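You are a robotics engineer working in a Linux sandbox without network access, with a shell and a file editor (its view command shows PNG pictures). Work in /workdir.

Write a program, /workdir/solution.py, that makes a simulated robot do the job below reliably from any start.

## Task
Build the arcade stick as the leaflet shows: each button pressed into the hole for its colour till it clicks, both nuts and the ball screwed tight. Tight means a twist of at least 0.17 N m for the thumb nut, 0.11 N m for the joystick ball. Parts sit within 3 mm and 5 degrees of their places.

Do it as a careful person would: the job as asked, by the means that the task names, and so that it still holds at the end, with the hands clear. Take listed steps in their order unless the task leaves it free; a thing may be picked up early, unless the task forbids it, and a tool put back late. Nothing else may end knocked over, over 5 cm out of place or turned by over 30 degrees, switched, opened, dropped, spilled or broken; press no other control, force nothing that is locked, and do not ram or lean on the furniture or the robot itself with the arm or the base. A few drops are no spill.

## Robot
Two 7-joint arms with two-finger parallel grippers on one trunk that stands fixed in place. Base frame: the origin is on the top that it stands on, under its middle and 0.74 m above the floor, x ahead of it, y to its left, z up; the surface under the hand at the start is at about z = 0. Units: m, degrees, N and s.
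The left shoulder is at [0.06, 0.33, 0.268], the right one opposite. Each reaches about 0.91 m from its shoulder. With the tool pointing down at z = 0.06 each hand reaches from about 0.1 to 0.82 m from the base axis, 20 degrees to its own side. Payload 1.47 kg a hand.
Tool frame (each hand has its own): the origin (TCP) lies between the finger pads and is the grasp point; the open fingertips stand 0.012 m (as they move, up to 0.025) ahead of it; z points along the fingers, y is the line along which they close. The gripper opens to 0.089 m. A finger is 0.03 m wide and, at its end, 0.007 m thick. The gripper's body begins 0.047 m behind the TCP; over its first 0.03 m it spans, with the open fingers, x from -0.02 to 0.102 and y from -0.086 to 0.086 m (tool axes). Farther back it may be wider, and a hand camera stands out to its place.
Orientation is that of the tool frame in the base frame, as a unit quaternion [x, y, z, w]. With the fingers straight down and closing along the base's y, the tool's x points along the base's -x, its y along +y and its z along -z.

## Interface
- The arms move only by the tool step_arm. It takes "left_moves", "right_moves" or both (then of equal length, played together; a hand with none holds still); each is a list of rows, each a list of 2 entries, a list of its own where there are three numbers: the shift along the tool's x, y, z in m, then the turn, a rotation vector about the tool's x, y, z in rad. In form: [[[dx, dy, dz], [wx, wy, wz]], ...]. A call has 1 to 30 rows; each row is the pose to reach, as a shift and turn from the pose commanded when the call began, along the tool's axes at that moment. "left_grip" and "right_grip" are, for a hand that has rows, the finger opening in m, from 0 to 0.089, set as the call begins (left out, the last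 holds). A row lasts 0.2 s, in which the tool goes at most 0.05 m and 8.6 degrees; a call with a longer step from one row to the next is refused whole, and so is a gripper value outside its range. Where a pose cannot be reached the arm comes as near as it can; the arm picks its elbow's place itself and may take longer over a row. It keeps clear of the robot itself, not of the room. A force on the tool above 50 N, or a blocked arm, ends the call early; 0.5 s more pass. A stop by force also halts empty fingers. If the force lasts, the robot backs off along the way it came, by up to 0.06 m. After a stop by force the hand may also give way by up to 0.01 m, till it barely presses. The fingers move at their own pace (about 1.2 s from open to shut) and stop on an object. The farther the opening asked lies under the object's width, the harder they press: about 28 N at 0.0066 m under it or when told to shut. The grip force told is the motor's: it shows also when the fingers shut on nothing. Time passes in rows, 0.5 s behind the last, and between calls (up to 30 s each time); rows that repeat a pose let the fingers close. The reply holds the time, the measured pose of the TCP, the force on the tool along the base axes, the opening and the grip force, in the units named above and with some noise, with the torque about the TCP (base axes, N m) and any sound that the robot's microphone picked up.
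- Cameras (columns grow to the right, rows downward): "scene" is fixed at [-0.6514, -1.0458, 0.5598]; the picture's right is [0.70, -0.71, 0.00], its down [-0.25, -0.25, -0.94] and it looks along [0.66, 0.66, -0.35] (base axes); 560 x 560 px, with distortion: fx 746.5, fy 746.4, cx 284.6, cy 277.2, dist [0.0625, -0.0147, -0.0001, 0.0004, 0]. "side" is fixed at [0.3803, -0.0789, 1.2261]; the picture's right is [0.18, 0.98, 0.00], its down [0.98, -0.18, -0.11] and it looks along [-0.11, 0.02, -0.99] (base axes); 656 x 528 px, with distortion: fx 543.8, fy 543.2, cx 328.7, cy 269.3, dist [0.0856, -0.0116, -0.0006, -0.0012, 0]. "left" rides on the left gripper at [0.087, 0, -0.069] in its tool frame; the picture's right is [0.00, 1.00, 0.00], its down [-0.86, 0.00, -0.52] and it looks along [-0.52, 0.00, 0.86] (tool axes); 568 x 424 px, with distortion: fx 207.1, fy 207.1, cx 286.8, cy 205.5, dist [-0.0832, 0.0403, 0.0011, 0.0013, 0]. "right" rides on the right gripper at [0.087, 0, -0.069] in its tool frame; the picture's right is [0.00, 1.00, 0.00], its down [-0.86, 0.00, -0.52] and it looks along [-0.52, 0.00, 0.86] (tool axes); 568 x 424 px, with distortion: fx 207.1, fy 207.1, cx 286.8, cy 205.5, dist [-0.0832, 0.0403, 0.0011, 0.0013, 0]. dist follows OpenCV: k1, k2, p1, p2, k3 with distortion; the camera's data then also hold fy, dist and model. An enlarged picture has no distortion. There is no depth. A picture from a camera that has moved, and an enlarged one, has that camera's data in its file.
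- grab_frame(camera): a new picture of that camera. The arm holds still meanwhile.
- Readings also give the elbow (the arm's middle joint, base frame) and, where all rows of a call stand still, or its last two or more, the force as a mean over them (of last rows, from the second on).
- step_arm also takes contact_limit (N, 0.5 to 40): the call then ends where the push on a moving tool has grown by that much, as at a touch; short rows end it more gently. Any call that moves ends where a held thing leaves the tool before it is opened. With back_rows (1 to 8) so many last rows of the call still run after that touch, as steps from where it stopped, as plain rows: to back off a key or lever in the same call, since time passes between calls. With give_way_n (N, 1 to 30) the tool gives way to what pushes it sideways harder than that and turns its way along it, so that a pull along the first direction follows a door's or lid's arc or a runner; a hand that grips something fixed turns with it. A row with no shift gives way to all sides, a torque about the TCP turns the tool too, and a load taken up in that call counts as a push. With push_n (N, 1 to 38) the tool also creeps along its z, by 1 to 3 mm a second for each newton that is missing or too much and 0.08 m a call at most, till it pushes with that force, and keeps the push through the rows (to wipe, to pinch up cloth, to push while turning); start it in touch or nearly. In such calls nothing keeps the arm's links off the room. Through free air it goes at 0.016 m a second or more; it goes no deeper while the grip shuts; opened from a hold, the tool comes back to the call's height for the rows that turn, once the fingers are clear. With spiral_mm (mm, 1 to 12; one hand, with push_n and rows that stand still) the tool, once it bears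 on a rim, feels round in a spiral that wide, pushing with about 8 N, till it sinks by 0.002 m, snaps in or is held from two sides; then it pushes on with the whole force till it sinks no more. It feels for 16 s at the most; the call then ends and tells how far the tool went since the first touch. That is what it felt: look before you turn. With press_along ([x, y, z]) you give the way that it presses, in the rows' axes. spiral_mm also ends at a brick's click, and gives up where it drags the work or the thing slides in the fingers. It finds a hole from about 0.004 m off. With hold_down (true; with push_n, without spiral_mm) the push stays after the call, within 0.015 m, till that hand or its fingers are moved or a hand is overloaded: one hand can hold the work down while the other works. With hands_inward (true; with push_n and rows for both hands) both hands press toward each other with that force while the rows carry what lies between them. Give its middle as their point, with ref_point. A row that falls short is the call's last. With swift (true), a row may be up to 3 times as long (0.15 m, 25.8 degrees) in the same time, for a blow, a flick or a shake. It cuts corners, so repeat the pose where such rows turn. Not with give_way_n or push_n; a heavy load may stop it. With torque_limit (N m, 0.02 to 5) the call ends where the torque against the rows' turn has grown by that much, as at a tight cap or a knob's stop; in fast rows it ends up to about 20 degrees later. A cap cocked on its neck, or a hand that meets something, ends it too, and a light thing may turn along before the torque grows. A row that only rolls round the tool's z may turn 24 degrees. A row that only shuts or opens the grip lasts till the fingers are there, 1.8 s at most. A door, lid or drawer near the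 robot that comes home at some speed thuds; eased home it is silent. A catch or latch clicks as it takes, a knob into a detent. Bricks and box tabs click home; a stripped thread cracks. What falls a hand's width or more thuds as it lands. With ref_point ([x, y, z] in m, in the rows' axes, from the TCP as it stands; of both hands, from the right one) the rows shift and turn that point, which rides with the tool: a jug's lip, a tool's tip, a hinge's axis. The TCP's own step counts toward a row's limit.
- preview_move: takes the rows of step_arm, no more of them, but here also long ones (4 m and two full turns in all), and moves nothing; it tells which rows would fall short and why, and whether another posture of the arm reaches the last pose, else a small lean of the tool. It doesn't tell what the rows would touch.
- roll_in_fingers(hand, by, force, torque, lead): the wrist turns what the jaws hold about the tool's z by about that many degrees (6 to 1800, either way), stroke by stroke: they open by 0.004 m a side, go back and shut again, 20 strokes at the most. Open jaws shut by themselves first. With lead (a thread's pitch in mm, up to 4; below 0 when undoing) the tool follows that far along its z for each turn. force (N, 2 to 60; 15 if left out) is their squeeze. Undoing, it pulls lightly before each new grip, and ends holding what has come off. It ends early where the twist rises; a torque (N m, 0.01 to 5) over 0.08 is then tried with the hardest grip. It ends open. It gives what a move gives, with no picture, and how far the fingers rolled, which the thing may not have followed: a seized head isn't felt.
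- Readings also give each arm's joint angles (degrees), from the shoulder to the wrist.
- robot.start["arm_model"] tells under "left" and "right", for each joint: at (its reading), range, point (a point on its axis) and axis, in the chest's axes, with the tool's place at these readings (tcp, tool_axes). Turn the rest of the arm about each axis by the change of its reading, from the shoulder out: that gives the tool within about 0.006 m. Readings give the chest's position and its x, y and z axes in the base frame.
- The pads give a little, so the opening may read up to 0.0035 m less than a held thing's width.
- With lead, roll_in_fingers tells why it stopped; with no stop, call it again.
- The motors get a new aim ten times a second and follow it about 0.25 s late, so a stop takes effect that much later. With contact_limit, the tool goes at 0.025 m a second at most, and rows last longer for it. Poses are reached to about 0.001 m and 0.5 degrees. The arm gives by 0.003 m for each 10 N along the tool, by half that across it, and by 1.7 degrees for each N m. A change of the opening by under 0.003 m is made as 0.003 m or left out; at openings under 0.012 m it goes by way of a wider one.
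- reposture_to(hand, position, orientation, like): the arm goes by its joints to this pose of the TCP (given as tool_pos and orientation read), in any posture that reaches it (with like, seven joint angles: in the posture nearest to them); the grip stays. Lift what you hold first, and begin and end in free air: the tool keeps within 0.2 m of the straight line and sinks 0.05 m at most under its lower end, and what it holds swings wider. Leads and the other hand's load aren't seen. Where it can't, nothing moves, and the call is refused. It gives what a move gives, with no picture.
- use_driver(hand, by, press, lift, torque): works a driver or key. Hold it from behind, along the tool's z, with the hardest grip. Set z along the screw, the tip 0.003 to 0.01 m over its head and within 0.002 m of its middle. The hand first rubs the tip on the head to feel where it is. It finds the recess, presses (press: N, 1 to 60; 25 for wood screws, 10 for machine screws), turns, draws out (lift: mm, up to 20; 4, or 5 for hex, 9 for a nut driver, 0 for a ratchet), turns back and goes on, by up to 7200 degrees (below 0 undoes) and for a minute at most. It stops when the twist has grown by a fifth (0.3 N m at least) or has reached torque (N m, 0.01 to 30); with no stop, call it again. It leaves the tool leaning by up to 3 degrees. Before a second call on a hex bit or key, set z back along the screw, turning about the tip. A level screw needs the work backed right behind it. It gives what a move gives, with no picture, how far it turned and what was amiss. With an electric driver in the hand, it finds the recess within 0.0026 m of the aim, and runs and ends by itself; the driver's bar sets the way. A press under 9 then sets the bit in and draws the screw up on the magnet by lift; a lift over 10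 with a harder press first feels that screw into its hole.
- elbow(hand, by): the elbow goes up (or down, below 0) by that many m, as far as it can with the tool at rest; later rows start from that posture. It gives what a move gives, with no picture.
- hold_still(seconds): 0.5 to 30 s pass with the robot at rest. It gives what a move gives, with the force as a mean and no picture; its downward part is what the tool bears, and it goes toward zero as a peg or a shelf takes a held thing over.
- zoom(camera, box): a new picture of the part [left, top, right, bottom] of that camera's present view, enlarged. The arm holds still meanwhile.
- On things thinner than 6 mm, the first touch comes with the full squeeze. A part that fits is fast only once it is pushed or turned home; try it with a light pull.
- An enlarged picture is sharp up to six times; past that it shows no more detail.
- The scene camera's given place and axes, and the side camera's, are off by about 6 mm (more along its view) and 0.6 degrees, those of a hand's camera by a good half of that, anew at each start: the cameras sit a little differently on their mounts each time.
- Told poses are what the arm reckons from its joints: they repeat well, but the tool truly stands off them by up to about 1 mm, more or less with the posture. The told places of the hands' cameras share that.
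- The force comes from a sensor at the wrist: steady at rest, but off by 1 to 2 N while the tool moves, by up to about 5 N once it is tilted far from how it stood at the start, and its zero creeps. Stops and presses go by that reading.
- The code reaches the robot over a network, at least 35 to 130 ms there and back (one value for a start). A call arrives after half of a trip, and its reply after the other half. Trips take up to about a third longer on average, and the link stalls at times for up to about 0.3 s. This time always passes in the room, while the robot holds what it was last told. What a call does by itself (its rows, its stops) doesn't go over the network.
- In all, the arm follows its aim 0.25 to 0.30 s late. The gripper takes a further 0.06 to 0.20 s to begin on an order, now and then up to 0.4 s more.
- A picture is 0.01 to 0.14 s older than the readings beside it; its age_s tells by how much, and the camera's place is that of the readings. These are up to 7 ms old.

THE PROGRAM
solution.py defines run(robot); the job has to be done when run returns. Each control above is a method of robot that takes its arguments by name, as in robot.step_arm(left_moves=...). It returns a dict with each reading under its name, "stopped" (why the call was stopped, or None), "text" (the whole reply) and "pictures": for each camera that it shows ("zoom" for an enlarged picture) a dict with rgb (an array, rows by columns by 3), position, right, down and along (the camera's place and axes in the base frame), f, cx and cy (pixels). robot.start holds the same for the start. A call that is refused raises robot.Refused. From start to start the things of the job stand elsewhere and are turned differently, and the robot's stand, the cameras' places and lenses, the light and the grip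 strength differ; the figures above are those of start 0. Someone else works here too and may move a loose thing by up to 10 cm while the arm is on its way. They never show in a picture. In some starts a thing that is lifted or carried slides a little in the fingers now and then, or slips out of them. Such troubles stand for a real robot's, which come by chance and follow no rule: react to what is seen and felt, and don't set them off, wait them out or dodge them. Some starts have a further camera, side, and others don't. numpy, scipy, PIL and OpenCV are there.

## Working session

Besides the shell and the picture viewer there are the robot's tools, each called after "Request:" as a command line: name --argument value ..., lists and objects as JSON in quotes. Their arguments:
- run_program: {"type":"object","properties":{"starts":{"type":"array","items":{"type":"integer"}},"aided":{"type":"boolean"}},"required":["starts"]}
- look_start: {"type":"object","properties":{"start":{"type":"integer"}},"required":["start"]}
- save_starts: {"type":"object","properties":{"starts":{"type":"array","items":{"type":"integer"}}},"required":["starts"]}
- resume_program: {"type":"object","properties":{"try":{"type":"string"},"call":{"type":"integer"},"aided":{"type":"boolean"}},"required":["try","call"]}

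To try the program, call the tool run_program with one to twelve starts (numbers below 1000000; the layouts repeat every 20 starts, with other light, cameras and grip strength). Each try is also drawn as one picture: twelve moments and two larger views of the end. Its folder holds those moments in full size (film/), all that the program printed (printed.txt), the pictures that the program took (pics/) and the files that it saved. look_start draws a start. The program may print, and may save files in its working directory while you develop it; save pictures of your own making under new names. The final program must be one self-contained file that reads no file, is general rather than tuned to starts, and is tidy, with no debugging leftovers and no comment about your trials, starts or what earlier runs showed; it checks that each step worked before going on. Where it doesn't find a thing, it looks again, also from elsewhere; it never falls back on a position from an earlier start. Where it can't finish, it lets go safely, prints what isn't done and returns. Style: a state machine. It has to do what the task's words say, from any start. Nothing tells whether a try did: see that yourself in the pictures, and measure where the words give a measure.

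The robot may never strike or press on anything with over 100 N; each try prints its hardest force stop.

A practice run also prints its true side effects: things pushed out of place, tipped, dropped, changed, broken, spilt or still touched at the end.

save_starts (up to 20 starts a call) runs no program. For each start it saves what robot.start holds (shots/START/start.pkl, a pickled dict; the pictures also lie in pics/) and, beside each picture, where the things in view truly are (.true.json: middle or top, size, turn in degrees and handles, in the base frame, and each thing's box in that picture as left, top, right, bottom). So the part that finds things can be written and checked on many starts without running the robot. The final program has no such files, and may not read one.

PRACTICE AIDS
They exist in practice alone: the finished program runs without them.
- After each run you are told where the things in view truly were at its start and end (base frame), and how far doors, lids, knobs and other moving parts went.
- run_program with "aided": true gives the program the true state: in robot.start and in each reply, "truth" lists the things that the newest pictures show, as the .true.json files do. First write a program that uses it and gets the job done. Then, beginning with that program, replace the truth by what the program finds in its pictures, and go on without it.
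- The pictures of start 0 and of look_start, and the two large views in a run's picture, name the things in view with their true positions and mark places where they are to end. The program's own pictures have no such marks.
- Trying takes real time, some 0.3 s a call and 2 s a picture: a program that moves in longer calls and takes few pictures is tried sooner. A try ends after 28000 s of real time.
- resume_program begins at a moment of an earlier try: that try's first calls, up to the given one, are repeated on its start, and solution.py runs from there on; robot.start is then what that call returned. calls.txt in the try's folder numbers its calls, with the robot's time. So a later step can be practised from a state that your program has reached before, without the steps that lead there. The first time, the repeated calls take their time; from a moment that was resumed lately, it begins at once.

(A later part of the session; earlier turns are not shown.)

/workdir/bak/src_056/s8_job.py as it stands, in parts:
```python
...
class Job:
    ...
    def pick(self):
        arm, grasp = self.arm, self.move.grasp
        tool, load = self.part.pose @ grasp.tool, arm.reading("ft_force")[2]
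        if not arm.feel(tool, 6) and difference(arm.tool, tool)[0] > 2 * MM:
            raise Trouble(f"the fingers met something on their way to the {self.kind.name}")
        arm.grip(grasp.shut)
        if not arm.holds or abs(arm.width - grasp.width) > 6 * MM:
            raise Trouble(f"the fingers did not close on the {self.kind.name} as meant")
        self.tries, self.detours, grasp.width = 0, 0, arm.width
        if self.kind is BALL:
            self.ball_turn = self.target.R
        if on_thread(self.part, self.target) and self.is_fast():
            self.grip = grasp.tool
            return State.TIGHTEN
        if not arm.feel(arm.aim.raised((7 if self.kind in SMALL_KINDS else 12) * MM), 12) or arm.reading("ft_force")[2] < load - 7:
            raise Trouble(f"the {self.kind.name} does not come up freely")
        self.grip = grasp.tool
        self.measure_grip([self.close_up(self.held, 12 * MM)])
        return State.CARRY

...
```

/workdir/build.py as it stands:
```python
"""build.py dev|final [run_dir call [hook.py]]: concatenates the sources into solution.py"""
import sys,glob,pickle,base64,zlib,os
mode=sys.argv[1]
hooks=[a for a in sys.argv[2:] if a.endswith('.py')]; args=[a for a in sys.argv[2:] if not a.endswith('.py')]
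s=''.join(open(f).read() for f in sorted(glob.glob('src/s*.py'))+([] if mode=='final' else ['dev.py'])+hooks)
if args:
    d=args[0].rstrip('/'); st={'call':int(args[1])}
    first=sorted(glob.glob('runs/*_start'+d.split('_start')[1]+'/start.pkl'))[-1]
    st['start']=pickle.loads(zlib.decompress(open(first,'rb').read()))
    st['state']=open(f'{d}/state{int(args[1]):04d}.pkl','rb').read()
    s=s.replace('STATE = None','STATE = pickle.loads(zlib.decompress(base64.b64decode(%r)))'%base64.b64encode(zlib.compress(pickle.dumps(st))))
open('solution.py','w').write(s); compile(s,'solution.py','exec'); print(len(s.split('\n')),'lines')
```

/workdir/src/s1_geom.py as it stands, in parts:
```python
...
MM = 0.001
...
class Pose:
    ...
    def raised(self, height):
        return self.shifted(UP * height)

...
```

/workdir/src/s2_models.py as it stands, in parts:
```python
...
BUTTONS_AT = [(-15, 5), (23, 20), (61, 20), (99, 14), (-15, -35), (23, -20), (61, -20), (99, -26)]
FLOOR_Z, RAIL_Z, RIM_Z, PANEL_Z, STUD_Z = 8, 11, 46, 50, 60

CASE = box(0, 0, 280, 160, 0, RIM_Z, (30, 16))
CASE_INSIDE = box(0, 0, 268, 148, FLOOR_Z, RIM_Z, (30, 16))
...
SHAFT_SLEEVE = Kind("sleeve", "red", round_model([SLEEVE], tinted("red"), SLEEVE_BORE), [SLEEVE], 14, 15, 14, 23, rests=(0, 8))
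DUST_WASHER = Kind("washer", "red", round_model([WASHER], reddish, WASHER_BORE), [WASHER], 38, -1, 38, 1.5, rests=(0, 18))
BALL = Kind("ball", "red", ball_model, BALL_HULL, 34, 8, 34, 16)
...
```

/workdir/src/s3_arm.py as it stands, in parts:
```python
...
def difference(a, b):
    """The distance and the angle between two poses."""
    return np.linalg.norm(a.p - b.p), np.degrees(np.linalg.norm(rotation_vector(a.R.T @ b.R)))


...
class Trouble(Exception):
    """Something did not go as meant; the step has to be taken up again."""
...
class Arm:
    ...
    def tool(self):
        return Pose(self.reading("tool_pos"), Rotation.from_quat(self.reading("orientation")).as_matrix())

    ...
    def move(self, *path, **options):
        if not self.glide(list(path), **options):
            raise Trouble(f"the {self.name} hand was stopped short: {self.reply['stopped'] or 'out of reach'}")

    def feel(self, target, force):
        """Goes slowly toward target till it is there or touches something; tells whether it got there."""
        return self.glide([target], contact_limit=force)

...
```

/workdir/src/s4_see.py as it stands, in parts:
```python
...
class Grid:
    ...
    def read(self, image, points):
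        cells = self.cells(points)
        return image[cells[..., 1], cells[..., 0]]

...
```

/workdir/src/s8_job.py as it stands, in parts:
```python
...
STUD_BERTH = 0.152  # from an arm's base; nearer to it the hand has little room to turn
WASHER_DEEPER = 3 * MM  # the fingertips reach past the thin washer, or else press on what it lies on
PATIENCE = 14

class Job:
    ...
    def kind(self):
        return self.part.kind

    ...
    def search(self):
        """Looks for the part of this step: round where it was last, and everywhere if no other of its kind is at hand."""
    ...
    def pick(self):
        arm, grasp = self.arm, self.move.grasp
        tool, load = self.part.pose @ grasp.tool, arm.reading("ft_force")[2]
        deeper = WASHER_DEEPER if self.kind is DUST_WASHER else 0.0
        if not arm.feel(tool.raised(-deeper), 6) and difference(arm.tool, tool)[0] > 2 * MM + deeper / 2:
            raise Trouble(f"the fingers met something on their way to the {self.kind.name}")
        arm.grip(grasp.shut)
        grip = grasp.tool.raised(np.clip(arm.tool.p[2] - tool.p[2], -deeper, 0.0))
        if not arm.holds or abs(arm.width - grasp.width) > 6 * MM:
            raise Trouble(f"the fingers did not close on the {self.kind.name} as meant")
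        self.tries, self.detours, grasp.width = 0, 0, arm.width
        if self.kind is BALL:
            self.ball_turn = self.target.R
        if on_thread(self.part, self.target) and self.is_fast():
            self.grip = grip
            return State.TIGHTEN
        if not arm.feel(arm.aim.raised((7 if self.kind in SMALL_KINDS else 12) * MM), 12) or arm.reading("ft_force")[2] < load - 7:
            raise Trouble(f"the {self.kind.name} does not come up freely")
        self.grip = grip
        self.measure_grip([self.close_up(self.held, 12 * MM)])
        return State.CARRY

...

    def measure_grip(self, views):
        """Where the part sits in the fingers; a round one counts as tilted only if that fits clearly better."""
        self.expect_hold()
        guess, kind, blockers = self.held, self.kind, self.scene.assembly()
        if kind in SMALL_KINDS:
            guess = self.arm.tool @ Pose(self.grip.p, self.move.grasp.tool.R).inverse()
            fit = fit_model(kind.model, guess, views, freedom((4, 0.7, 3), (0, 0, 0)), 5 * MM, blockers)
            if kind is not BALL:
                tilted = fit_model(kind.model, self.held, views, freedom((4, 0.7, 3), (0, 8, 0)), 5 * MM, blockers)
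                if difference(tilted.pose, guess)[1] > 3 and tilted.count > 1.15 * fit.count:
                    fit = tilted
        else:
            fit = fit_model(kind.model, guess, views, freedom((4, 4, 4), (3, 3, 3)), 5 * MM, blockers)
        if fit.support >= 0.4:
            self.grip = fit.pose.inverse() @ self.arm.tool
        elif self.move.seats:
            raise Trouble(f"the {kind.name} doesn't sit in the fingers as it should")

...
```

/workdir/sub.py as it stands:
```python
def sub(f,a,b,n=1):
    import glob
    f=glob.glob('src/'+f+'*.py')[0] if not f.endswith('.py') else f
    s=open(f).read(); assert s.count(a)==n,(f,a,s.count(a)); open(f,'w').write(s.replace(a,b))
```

```bash
cd /workdir; grep -E "DROP|== APPROACH|add washer|fit locate|TROUBLE|grip=0.0 |lim=6" runs/062_start167/log.txt | cut -c1-175
```

```text
== APPROACH after #806 washer right cost 4.3 seats True stance 0/0 from [ 447.3 -385.1   20. ] yaw 165.0 tilt 0.0 to [285.3 132.6  49.9] yaw -118.8 tilt 0.0
!! TROUBLE approach the right hand was stopped short: out of reach
== APPROACH after #809 washer right cost 4.3 seats True stance 0/0 from [ 447.3 -385.1   20. ] yaw -165.0 tilt 0.0 to [285.3 132.6  49.9] yaw -118.8 tilt 0.0
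>>  fit locate washer [ 447.4 -382.2   18.8] yaw -165.0 tilt 0.0 moved [-0.9 -2.7 -1.3] sup 1.00 n 74
>>  fit locate washer [ 447.5 -382.    19.1] yaw -165.0 tilt 0.0 moved [-0.1 -0.1  0.4] sup 0.93 n 138
#818 1319s step r lim=6 p 447.8,-382.1,39.4 q -6,7,-1,145,0,28,-23 F 0,0,-0 w 58.0/0 
#819 1321s step r grip=0.0 p 447.9,-382.1,39.6 q -6,7,-1,145,0,28,-23 F 0,-0,0 w 36.0/28 
>> DROP washer 34 of 44 [158.4  75.7  20.4] yaw -101.0 tilt 0.3
#826 1334s step r grip=0.0 p 162.9,91.9,79.2 q 47,8,29,135,-6,38,2 F 0,-0,-0 w 0.0/23 
!! TROUBLE carry the right hand was stopped short: dropped
>>  add washer [159.2  78.5  -1.1] yaw 0.0 tilt 0.0
== APPROACH after #837 washer right cost 4.5 seats True stance 0/0 from [159.2  78.5  -1.1] yaw -15.0 tilt 0.0 to [285.3 132.6  49.9] yaw -118.8 tilt 0.0
>>  fit locate washer [160.7  76.9   0.1] yaw -15.0 tilt 0.0 moved [ 1.9 -1.1  1.2] sup 0.97 n 72
>>  fit locate washer [160.5  77.    0.7] yaw -15.0 tilt 0.0 moved [-0.2  0.   0.6] sup 0.97 n 144
#847 1366s step r lim=6 p 160.6,76.8,20.5 q 72,14,4,140,-2,26,-88 F 0,0,0 w 58.4/0 
#848 1369s step r grip=0.0 p 161.3,79.1,25.1 q 72,14,4,139,-2,27,-88 F 0,-0,1 w 0.0/22 stopped in row 3 (right hand): the held thing left the tool
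!! TROUBLE pick the fingers did not close on the washer as meant
>>  add washer [165.  102.2  -0.6] yaw 0.0 tilt 0.0
== APPROACH after #858 washer left cost 4.5 seats True stance 0/0 from [165.  102.2  -0.6] yaw 165.0 tilt 0.0 to [285.3 132.6  49.9] yaw 136.2 tilt 0.0
>>  fit locate washer [165.4 101.2   0. ] yaw 165.0 tilt 0.0 moved [-0.6  0.9  0.7] sup 0.95 n 70
>>  fit locate washer [165.5 101.    0.4] yaw 165.0 tilt 0.0 moved [-0.1  0.1  0.4] sup 0.95 n 140
#868 1397s step l lim=6 p 165.6,101.1,21.8 q 62,-12,4,173,3,20,48 F -0,1,1 w 58.4/0 stopped in row 3 (left hand): TOUCH
#869 1399s step l grip=0.0 p 166.0,100.8,24.9 q 62,-13,5,173,3,20,48 F -1,2,8 w 35.2/28 
>> DROP washer 12 of 18 [245.5 112.7  91.2] yaw 144.4 tilt 0.3
#875 1407s step l grip=0.0 p 253.8,112.6,115.7 q 56,-26,-8,161,-5,44,14 F 0,1,-0 w 0.0/22 
!! TROUBLE carry the left hand was stopped short: dropped
>>  add washer [247.  113.9  50.6] yaw 0.0 tilt 0.0
== APPROACH after #885 washer right cost 6.1 seats True stance 0/0 from [247.  113.9  50.6] yaw -120.0 tilt 0.0 to [285.3 132.6  49.9] yaw -118.8 tilt 0.0
>>  fit locate washer [247.  111.9  50. ] yaw -120.0 tilt 0.0 moved [ 1.7  1.  -0.6] sup 0.97 n 72
>>  fit locate washer [246.7 111.8  49.4] yaw -120.0 tilt 0.0 moved [ 0.2 -0.2 -0.5] sup 0.96 n 122
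#895 1434s step r lim=6 p 246.8,111.9,69.5 q 66,16,2,126,-1,38,8 F 1,0,0 w 58.0/0 
#896 1436s step r grip=0.0 p 247.9,113.6,74.5 q 65,15,2,126,-1,39,8 F 0,-1,10 w 0.0/22 
!! TROUBLE pick the fingers did not close on the washer as meant
>>  add washer [262.9 106.2  49.8] yaw 0.0 tilt 0.0
== APPROACH after #907 washer right cost 6.6 seats True stance 0/0 from [262.9 106.2  49.8] yaw -90.0 tilt 0.0 to [285.3 132.6  49.9] yaw -118.8 tilt 0.0
>>  fit locate washer [263.8 104.1  50.1] yaw -90.0 tilt 0.0 moved [2.  0.9 0.3] sup 0.95 n 70
>>  fit locate washer [263.5 104.1  49.9] yaw -90.0 tilt 0.0 moved [ 0.1 -0.3 -0.2] sup 0.95 n 140
#918 1470s step r lim=6 p 263.8,104.2,70.1 q 63,16,2,126,-0,39,-25 F 0,0,-0 w 58.0/0 
#919 1472s step r grip=0.0 p 263.5,105.6,74.9 q 63,15,2,125,-1,40,-25 F 1,0,-0 w 0.0/22 stopped in row 2 (right hand): the held thing left the tool
!! TROUBLE pick the fingers did not close on the washer as meant
>>  add washer [269.3 106.7  50.6] yaw 0.0 tilt 0.0
== APPROACH after #930 washer left cost 6.1 seats True stance 0/0 from [269.3 106.7  50.6] yaw 105.0 tilt 0.0 to [285.3 132.6  49.9] yaw 136.2 tilt 0.0
>>  fit locate washer [269.3 107.4  50. ] yaw 105.0 tilt 0.0 moved [ 0.7 -0.1 -0.6] sup 0.92 n 68
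>>  fit locate washer [269.3 107.3  50.1] yaw 105.0 tilt 0.0 moved [-0.2  0.   0.1] sup 0.97 n 144
#939 1499s step l lim=6 p 269.2,108.1,71.9 q 46,-14,0,162,0,33,-28 F 0,1,0 w 57.6/0 stopped in row 3 (left hand): TOUCH
#940 1500s step l grip=0.0 p 269.8,107.4,74.9 q 46,-15,0,161,0,33,-28 F -1,1,7 w 35.2/28 
>> DROP washer 4 of 6 [280.6 126.3  91.1] yaw 128.2 tilt 0.1
#946 1507s step l grip=0.0 p 284.6,133.1,115.0 q 38,-24,3,160,2,44,-4 F -0,1,-1 w 0.0/20 
!! TROUBLE carry the left hand was stopped short: dropped
>>  add washer [282.  127.5  68.4] yaw -120.3 tilt 68.2
== APPROACH after #967 washer right cost 6.7 seats True stance 0/0 from [282.  127.5  68.4] yaw -118.8 tilt 68.2 to [285.3 132.6  49.9] yaw -118.8 tilt 0.0
>>  fit locate washer [279.1 124.3  64.8] yaw -118.8 tilt 67.5 moved [ 4.9 -1.   2.5] sup 0.97 n 34
>>  fit locate washer [279.4 124.6  63. ] yaw -118.8 tilt 67.0 moved [ 1.4  0.1 -1. ] sup 0.94 n 90
#978 1564s step r lim=6 p 269.4,105.6,68.6 q 69,44,-1,151,6,-82,3 F 1,0,-1 w 58.0/0 
#979 1566s step r grip=0.0 p 269.7,106.0,69.9 q 69,43,-1,151,6,-82,3 F 1,-0,2 w 2.4/26 
!! TROUBLE pick the fingers did not close on the washer as meant
>>  add washer [275.  113.6  68. ] yaw -44.7 tilt 90.2
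== APPROACH after #992 washer left cost 20.8 seats False stance 0/0 from [275.  113.6  68. ] yaw -29.5 tilt 90.2 to [429.3 561.1  19. ] yaw -58.1 tilt 90.0
>>  fit locate washer [277.3 114.1  67.5] yaw 147.4 tilt 89.2 moved [ 0.6 -1.5 -1.7] sup 0.47 n 20
!! TROUBLE locate the washer is not where it was
>>  add washer [273.3 114.7  68.3] yaw -14.7 tilt 90.0
== APPROACH after #1009 washer left cost 20.9 seats False stance 0/0 from [273.3 114.7  68.3] yaw -119.4 tilt 90.0 to [429.3 561.1  19. ] yaw -58.1 tilt 90.0
>>  fit locate washer [274.1 114.6  68.8] yaw -120.1 tilt 90.1 moved [-0.5  0.2  0.7] sup 1.00 n 30
>>  fit locate washer [273.5 113.6  67.5] yaw -118.6 tilt 89.6 moved [ 1.5 -0.8 -0. ] sup 0.76 n 41
#1018 1614s step l lim=6 p 276.6,118.0,82.9 q 36,-18,2,163,27,35,75 F -1,0,-0 w 22.4/0 
#1019 1616s step l grip=0.0 p 276.6,118.0,82.9 q 36,-18,2,163,27,35,75 F -1,0,-0 w 2.4/26 
!! TROUBLE pick the fingers did not close on the washer as meant
>>  add washer [274.8 113.9  68.4] yaw -45.2 tilt 90.7
== APPROACH after #1030 washer left cost 20.9 seats False stance 0/0 from [274.8 113.9  68.4] yaw 58.4 tilt 90.7 to [429.3 561.1  19. ] yaw -58.1 tilt 90.0
>>  fit locate washer [277.2 113.7  70.2] yaw 52.7 tilt 89.7 moved [-1.  -1.8 -2.2] sup 0.51 n 22
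>>  fit locate washer [276.2 112.   71.8] yaw 52.5 tilt 89.9 moved [-2.3  0.9 -0.2] sup 0.47 n 43
!! TROUBLE locate the washer is not where it was
>>  add washer [272.7 115.1  68.1] yaw -15.2 tilt 89.2
== APPROACH after #1046 washer left cost 21.4 seats False stance 0/0 from [272.7 115.1  68.1] yaw 56.7 tilt 89.2 to [429.3 561.1  19. ] yaw -58.1 tilt 90.0
>>  fit locate washer [274.  116.   71.3] yaw 56.3 tilt 89.1 moved [-2.7  2.2  0.7] sup 1.00 n 35
>>  fit locate washer [274.  116.   70.8] yaw 56.5 tilt 89.2 moved [ 0.5 -0.2 -0. ] sup 1.00 n 67
#1054 1661s step l lim=6 p 272.1,111.1,86.5 q 49,-13,5,156,-19,43,128 F 0,1,-1 w 22.8/0 
#1055 1663s step l grip=0.0 p 272.1,111.1,86.5 q 49,-13,5,156,-19,43,128 F 0,2,-1 w 2.4/25 
!! TROUBLE pick the fingers did not close on the washer as meant
>>  add washer [275.4 113.9  68.1] yaw 144.7 tilt 88.7
== APPROACH after #1065 washer left cost 21.7 seats False stance 0/0 from [275.4 113.9  68.1] yaw -122.9 tilt 88.7 to [429.3 561.1  19. ] yaw -58.1 tilt 90.0
>>  fit locate washer [275.9 114.2  67.8] yaw -123.5 tilt 88.2 moved [-0.  -0.6 -0.3] sup 1.00 n 35
>>  fit locate washer [275.8 113.9  73.5] yaw -123.0 tilt 88.5 moved [-4.7  3.1  0.1] sup 0.84 n 73
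#1075 1691s step l lim=6 p 280.0,123.0,86.9 q 27,-13,-1,159,43,46,-127 F -1,-0,-1 w 22.8/0 
#1076 1692s step l grip=0.0 p 279.5,121.9,87.7 q 27,-14,-1,159,43,47,-127 F -3,-3,3 w 4.8/26 
!! TROUBLE pick the fingers did not close on the washer as meant
>>  add washer [272.7 114.9  68.6] yaw 164.7 tilt 90.6
== APPROACH after #1086 washer left cost 22.6 seats False stance 0/0 from [272.7 114.9  68.6] yaw 59.9 tilt 90.6 to [429.3 561.1  19. ] yaw -58.1 tilt 90.0
>>  fit locate washer [273.1 114.6  68.2] yaw 60.3 tilt 90.9 moved [ 0.3 -0.3  0.4] sup 1.00 n 37
>>  fit locate washer [273.  114.7  68.6] yaw 60.2 tilt 90.8 moved [-0.2  0.3 -0.1] sup 1.00 n 78
#1095 1720s step l lim=6 p 267.1,101.9,79.0 q 65,8,5,140,-36,70,154 F 1,2,-2 w 22.8/0 
#1096 1722s step l grip=0.0 p 267.1,101.9,79.0 q 65,8,5,140,-36,70,154 F 1,2,-2 w 2.4/25 
!! TROUBLE pick the fingers did not close on the washer as meant
>>  add washer [274.7 113.5  68.9] yaw 134.6 tilt 88.7
== APPROACH after #1106 washer left cost 23.3 seats False stance 0/0 from [274.7 113.5  68.9] yaw -121.5 tilt 88.7 to [429.3 561.1  19. ] yaw -58.1 tilt 90.0
>>  fit locate washer [275.7 114.1  68.6] yaw -121.5 tilt 88.6 moved [-0.8 -0.7 -0.6] sup 1.00 n 37
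>>  fit locate washer [276.  114.6  70.3] yaw -121.4 tilt 88.7 moved [-1.3  1.2  0. ] sup 1.00 n 74
#1121 1752s step l lim=6 p 283.7,129.2,76.9 q 7,8,0,150,56,71,-157 F -1,-2,-1 w 22.8/0 
#1122 1753s step l grip=0.0 p 283.5,129.2,76.9 q 7,8,0,150,56,71,-157 F -2,-1,-1 w 13.2/28 
!! TROUBLE pick the fingers did not close on the washer as meant
```

```bash
cd /workdir && cat slips.py; python3 slips.py 2>&1 | tail -50
```

```text
import sys,re
for r in sys.argv[1:]:
    print('--',r); st=None; out=[]; first=False
    for l in open(f'runs/{r}/log.txt'):
        if l.startswith('== '):
            st=l.split()[1]; first=True
            if st=='APPROACH': out.append(' '.join(l.split()[4:7]))
        m=re.search(r'fit measure_grip .* tilt ([\d.]+) moved \[(.*)\] sup ([\d.]+)',l)
        if m and first and st in('PICK','ALIGN','SET_DOWN'): out[-1]+=f' | {st[0]} {" ".join(m[2].split())} t{m[1]} s{m[3]}'; first=False
        if 'left the tool' in l and l.startswith('#'): out[-1]+=f' DROP in {st} '+re.search(r' p \S+',l)[0]+' '+str(re.findall(r'row \d+',l))
    print('\n'.join(o for o in out if '|' in o or 'DROP' in o))
```

```bash
cd /workdir && cat > t17.py <<'E'
import re,glob,numpy as np
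tot=0
for f in sorted(glob.glob('runs/0*/log.txt')):
    L=open(f).read().split('\n')
    if not any(l.startswith('== PREPARE') or l.startswith('== CALIBRATE') for l in L[:60]): continue
    if any('>> DROP' in l for l in L): continue
    st=None; lifts=0; ev=[]
    for l in L:
        if l.startswith('== '):
            st=l.split()[1]
            if st=='APPROACH':
                m=re.search(r'#\d+ (.*) (left|right) cost.* from \[(.*?)\]',l)
                if m: kind=m[1]; src=np.array(m[3].split(),float)
            if st=='CARRY': lifts+=1
        if 'left the tool' in l and l.startswith('#'):
            m=re.search(r' p (\S+)',l); p=np.array(m[1].split(','),float)
            ev.append(f'{kind}@{st} d={np.hypot(*(p-src)[:2]):.0f} z={p[2]:.0f}')
    print(f.split('/')[1],lifts,'; '.join(ev))
E
python3 t17.py
```

```text
023_start40 7 
023_start42 8 
024_start40 4 
024_start42 11 thumb nut@CARRY d=37 z=77; thumb nut@CARRY d=111 z=206
027_start61 2 
027_start65 12 orange button@CARRY d=100 z=118; white button@CARRY d=106 z=124; white button@PICK d=12 z=64; white button@PICK d=13 z=59
027_start66 2 
027_start68 2 
027_start69 10 teal button@PICK d=13 z=60
027_start71 2 joystick@CARRY d=219 z=100
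030_start81 14 orange button@CARRY d=187 z=56; purple button@CARRY d=74 z=59; purple button@CARRY d=50 z=118
030_start85 8 panel@RECOVER d=337 z=102; panel@RECOVER d=24 z=112; panel@ALIGN d=12 z=91; panel@RECOVER d=24 z=109
034_start85 14 panel@CARRY d=336 z=116
034_start86 23 start button@CARRY d=199 z=57
034_start88 7 
034_start89 22 teal button@CARRY d=152 z=59; purple button@CARRY d=175 z=116
039_start103 25 thumb nut@CARRY d=112 z=80; thumb nut@CARRY d=126 z=74; washer@CARRY d=96 z=89; washer@ALIGN d=271 z=115
039_start105 21 
039_start108 26 
039_start110 20 
039_start91 30 
039_start97 20 
044_start111 6 
049_start121 24 thumb nut@PICK d=2 z=37; orange button@CARRY d=166 z=56; teal button@CARRY d=204 z=86; washer@ALIGN d=330 z=116
049_start125 21 
049_start126 21 teal button@CARRY d=313 z=68; teal button@CARRY d=151 z=78; washer@CARRY d=2 z=30
049_start129 20 
049_start131 21 panel@CARRY d=152 z=114; panel@CARRY d=142 z=116; orange button@CARRY d=205 z=56
049_start134 18 teal button@CARRY d=455 z=116
057_start160 19 
057_start162 18 
057_start163 21 
057_start164 21 start button@INSERT d=492 z=91
057_start167 19 
057_start168 21 
057_start170 28 washer@PICK d=2 z=27; washer@ALIGN d=357 z=116; washer@CARRY d=113 z=200
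```

```bash
cd /workdir && cat runs/058_start170/printed.txt | cut -c1-140; cat runs/059_start170/printed.txt | cut -c1-140
```

```text
high  z 25.5 F -0 -> 26.5 F 4 w 0.0/22 False False tips over middle 0.00 0.00
now   z 23.8 F -0 -> 24.5 F 2 w 36.7/26 True False tips over middle -0.52 0.00
deep  z 21.3 F 2 -> 24.6 F 11 w 36.0/28 True True tips over middle -0.82 -0.82
narrw z 23.2 F -0 -> 24.8 F 3 w 36.0/28 True False tips over middle -0.92 0.00
soft  z 23.2 F 0 -> 24.4 F 3 w 37.6/17 False False tips over middle 0.00 0.00
high  z 25.6 F -0 -> 26.5 F 3 w 0.0/22 False False tips over middle 0.00 0.00
now   z 23.4 F -0 -> 24.5 F 1 w 37.2/28 True True tips over middle -0.92 -0.62
deep  z 21.4 F 3 -> 24.5 F 10 w 36.7/26 True True tips over middle -1.02 -1.12
narrw z 23.6 F 1 -> 24.6 F 3 w 35.5/28 True False tips over middle -1.02 0.00
soft  z 23.3 F 0 -> 24.3 F 3 w 35.5/1 False False tips over middle 0.00 0.00
high  z 24.9 F -0 -> 26.4 F 4 w 0.0/22 False False tips over middle 0.00 0.00
now   z 23.5 F -0 -> 24.5 F 2 w 37.6/28 True True tips over middle -1.22 -0.82
deep  z 21.4 F 1 -> 24.6 F 7 w 37.2/28 True True tips over middle -0.92 -1.02
narrw z 23.2 F 0 -> 24.5 F 3 w 37.2/25 True True tips over middle -1.12 -0.92
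soft  z 23.3 F 0 -> 24.5 F 3 w 37.2/18 False False tips over middle 0.00 0.00
high  z 24.9 F -0 -> 26.5 F 4 w 0.0/22 False False tips over middle 0.00 0.00
now   z 23.6 F -0 -> 24.4 F 1 w 37.9/28 True True tips over middle -1.12 -1.22
deep  z 21.4 F 0 -> 24.6 F 6 w 37.9/28 True True tips over middle -0.72 -0.62
narrw z 23.3 F 0 -> 24.3 F 2 w 37.9/28 True True tips over middle -1.32 -1.12
soft  z 23.1 F 0 -> 24.4 F 3 w 37.9/18 False False tips over middle 0.00 0.00
calls 1135 time 1734s cpu 4s hues ['orange', 'teal', 'grey', 'purple', 'teal', 'purple', 'orange', 'grey']
deep  z 21.4 F 0 -> 24.3 F 7 w 35.2/27 True True tips over middle -1.02 -1.12
deep+ z 19.5 F 0 -> 24.3 F 11 w 35.2/27 True True tips over middle -0.82 -1.02
now   z 23.1 F -0 -> 24.4 F 2 w 35.2/28 True True tips over middle -1.12 -0.82
deep  z 21.2 F 3 -> 24.5 F 10 w 36.4/27 True True tips over middle -0.22 -1.12
deep+ z 20.6 F 3 -> 24.6 F 11 w 35.5/26 False False tips over middle 0.00 0.00
now   z 23.2 F -0 -> 24.5 F 3 w 35.2/28 True True tips over middle -0.62 -0.92
deep  z 21.2 F 4 -> 24.6 F 10 w 36.4/28 True False tips over middle -0.82 0.00
deep+ z 19.7 F -0 -> 24.5 F 13 w 36.0/28 True True tips over middle -0.82 -1.22
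now   z 23.2 F -0 -> 24.7 F 3 w 35.5/28 True False tips over middle -0.92 0.00
deep  z 21.3 F 1 -> 24.5 F 8 w 36.4/28 True True tips over middle -0.82 -1.12
deep+ z 21.5 F 2 -> 24.3 F 12 w 35.2/28 False False tips over middle 0.00 0.00
now   z 23.5 F -0 -> 24.8 F 2 w 35.5/28 True False tips over middle -0.72 0.00
deep  z 21.5 F 0 -> 24.2 F 7 w 37.6/28 True True tips over middle -1.02 -0.82
deep+ z 19.5 F 0 -> 24.4 F 13 w 37.6/27 True True tips over middle -0.92 -0.52
now   z 23.5 F -0 -> 24.4 F 3 w 37.6/28 True False tips over middle -1.22 0.00
deep  z 21.2 F 4 -> 24.5 F 11 w 36.7/26 True True tips over middle -0.82 -1.22
deep+ z 20.1 F 1 -> 24.6 F 12 w 35.2/28 True True tips over middle -0.72 -1.22
now   z 22.6 F -0 -> 24.5 F 3 w 35.2/28 True True tips over middle -0.92 -1.32
deep  z 21.1 F 4 -> 24.5 F 11 w 36.4/25 True False tips over middle -0.22 0.00
deep+ z 20.8 F 3 -> 24.7 F 2 w 35.2/27 True True tips over middle -1.32 -0.92
now   z 23.1 F 0 -> 24.6 F 3 w 35.2/28 True True tips over middle -1.42 -0.62
deep  z 21.4 F 3 -> 24.5 F 11 w 36.4/25 True False tips over middle -0.62 0.00
deep+ z 21.4 F 5 -> 24.5 F 14 w 37.2/26 True True tips over middle -0.92 -1.32
now   z 23.8 F 0 -> 24.5 F 4 w 37.2/28 True False tips over middle -1.22 0.00
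deep  z 21.2 F 3 -> 24.6 F 13 w 37.2/28 True True tips over middle -0.62 -0.82
deep+ z 19.7 F 1 -> 24.5 F 13 w 37.2/28 True True tips over middle -0.62 -0.92
now   z 21.4 F 1 -> 24.8 F 9 w 35.5/28 True False tips over middle -1.12 0.00
calls 1297 time 1960s cpu 4s hues ['orange', 'teal', 'grey', 'purple', 'teal', 'purple', 'orange', 'grey']
```

```bash
cd /workdir && cat > e1.py <<'E'
from sub import sub
sub('s8','''        deeper = WASHER_DEEPER if self.kind is DUST_WASHER else 0.0
        if not arm.feel(tool.raised(-deeper), 6) and difference(arm.tool, tool)[0] > 2 * MM + deeper / 2:
            raise Trouble(f"the fingers met something on their way to the {self.kind.name}")
        arm.grip(grasp.shut)
        grip = grasp.tool.raised(np.clip(arm.tool.p[2] - tool.p[2], -deeper, 0.0))
''','''        if not arm.feel(tool, 6) and difference(arm.tool, tool)[0] > 2 * MM:
            raise Trouble(f"the fingers met something on their way to the {self.kind.name}")
        grip = self.pinch_washer() if self.kind is DUST_WASHER else grasp.tool
        arm.grip(grasp.shut)
''')
sub('s8','''WASHER_DEEPER = 3 * MM  # the fingertips reach past the thin washer, or else press on what it lies on
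''','')
sub('s8','''    def measure_grip(self, views):''','''    def pinch_washer(self):
        """The fingertips reach past the thin washer on its peg, or else bear on what it lies on. Gives the grip."""
        arm, pose = self.arm, self.part.pose
        on_peg = abs(pose.p[2] - PEG_Z * MM) < 5 * MM
        has_room = arm.feel(arm.aim.raised(-(3 if on_peg else 7) * MM), 5)
        grip = self.move.grasp.tool
        return grip.raised(arm.aim.p[2] - pose(grip.p)[2]) if has_room else grip.raised(1 * MM)

    def measure_grip(self, views):''')
sub('s2','''rests=(0, 18))''','''rests=(0, PEG_Z))''')
sub('s2','''FLOOR_Z, RAIL_Z, RIM_Z, PANEL_Z, STUD_Z = 8, 11, 46, 50, 60
''','''FLOOR_Z, RAIL_Z, RIM_Z, PANEL_Z, STUD_Z = 8, 11, 46, 50, 60
PEG_Z = 18  # where the washer rests on its wooden peg
''')
E
python3 e1.py; sed -i 's/pinch_washer/reach_past_washer/' src/s8_job.py; grep -n "reach_past_washer" -B3 -A8 src/s8_job.py | head -50
```

```text
243-        tool, load = self.part.pose @ grasp.tool, arm.reading("ft_force")[2]
244-        if not arm.feel(tool, 6) and difference(arm.tool, tool)[0] > 2 * MM:
245-            raise Trouble(f"the fingers met something on their way to the {self.kind.name}")
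246:        grip = self.reach_past_washer() if self.kind is DUST_WASHER else grasp.tool
247-        arm.grip(grasp.shut)
248-        if not arm.holds or abs(arm.width - grasp.width) > 6 * MM:
249-            raise Trouble(f"the fingers did not close on the {self.kind.name} as meant")
250-        self.tries, self.detours, grasp.width = 0, 0, arm.width
251-        if self.kind is BALL:
252-            self.ball_turn = self.target.R
253-        if on_thread(self.part, self.target) and self.is_fast():
254-            self.grip = grip
--
461-        if not self.holds:
462-            raise Trouble(f"the {self.kind.name} has left the fingers")
463-
464:    def reach_past_washer(self):
465-        """The fingertips reach past the thin washer on its peg, or else bear on what it lies on. Gives the grip."""
466-        arm, pose = self.arm, self.part.pose
467-        on_peg = abs(pose.p[2] - PEG_Z * MM) < 5 * MM
468-        has_room = arm.feel(arm.aim.raised(-(3 if on_peg else 7) * MM), 5)
469-        grip = self.move.grasp.tool
470-        return grip.raised(arm.aim.p[2] - pose(grip.p)[2]) if has_room else grip.raised(1 * MM)
471-
472-    def measure_grip(self, views):
```

```bash
cd /workdir && cat > e1.py <<'E'
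from sub import sub
sub('s8','''self.reach_past_washer() if self.kind is DUST_WASHER else grasp.tool''','''self.reach_past_washer() if self.kind is DUST_WASHER and grasp.can_seat else grasp.tool''')
E
python3 e1.py; cp -r src bak/src_063; python3 build.py dev
```

```text
2595 lines
```

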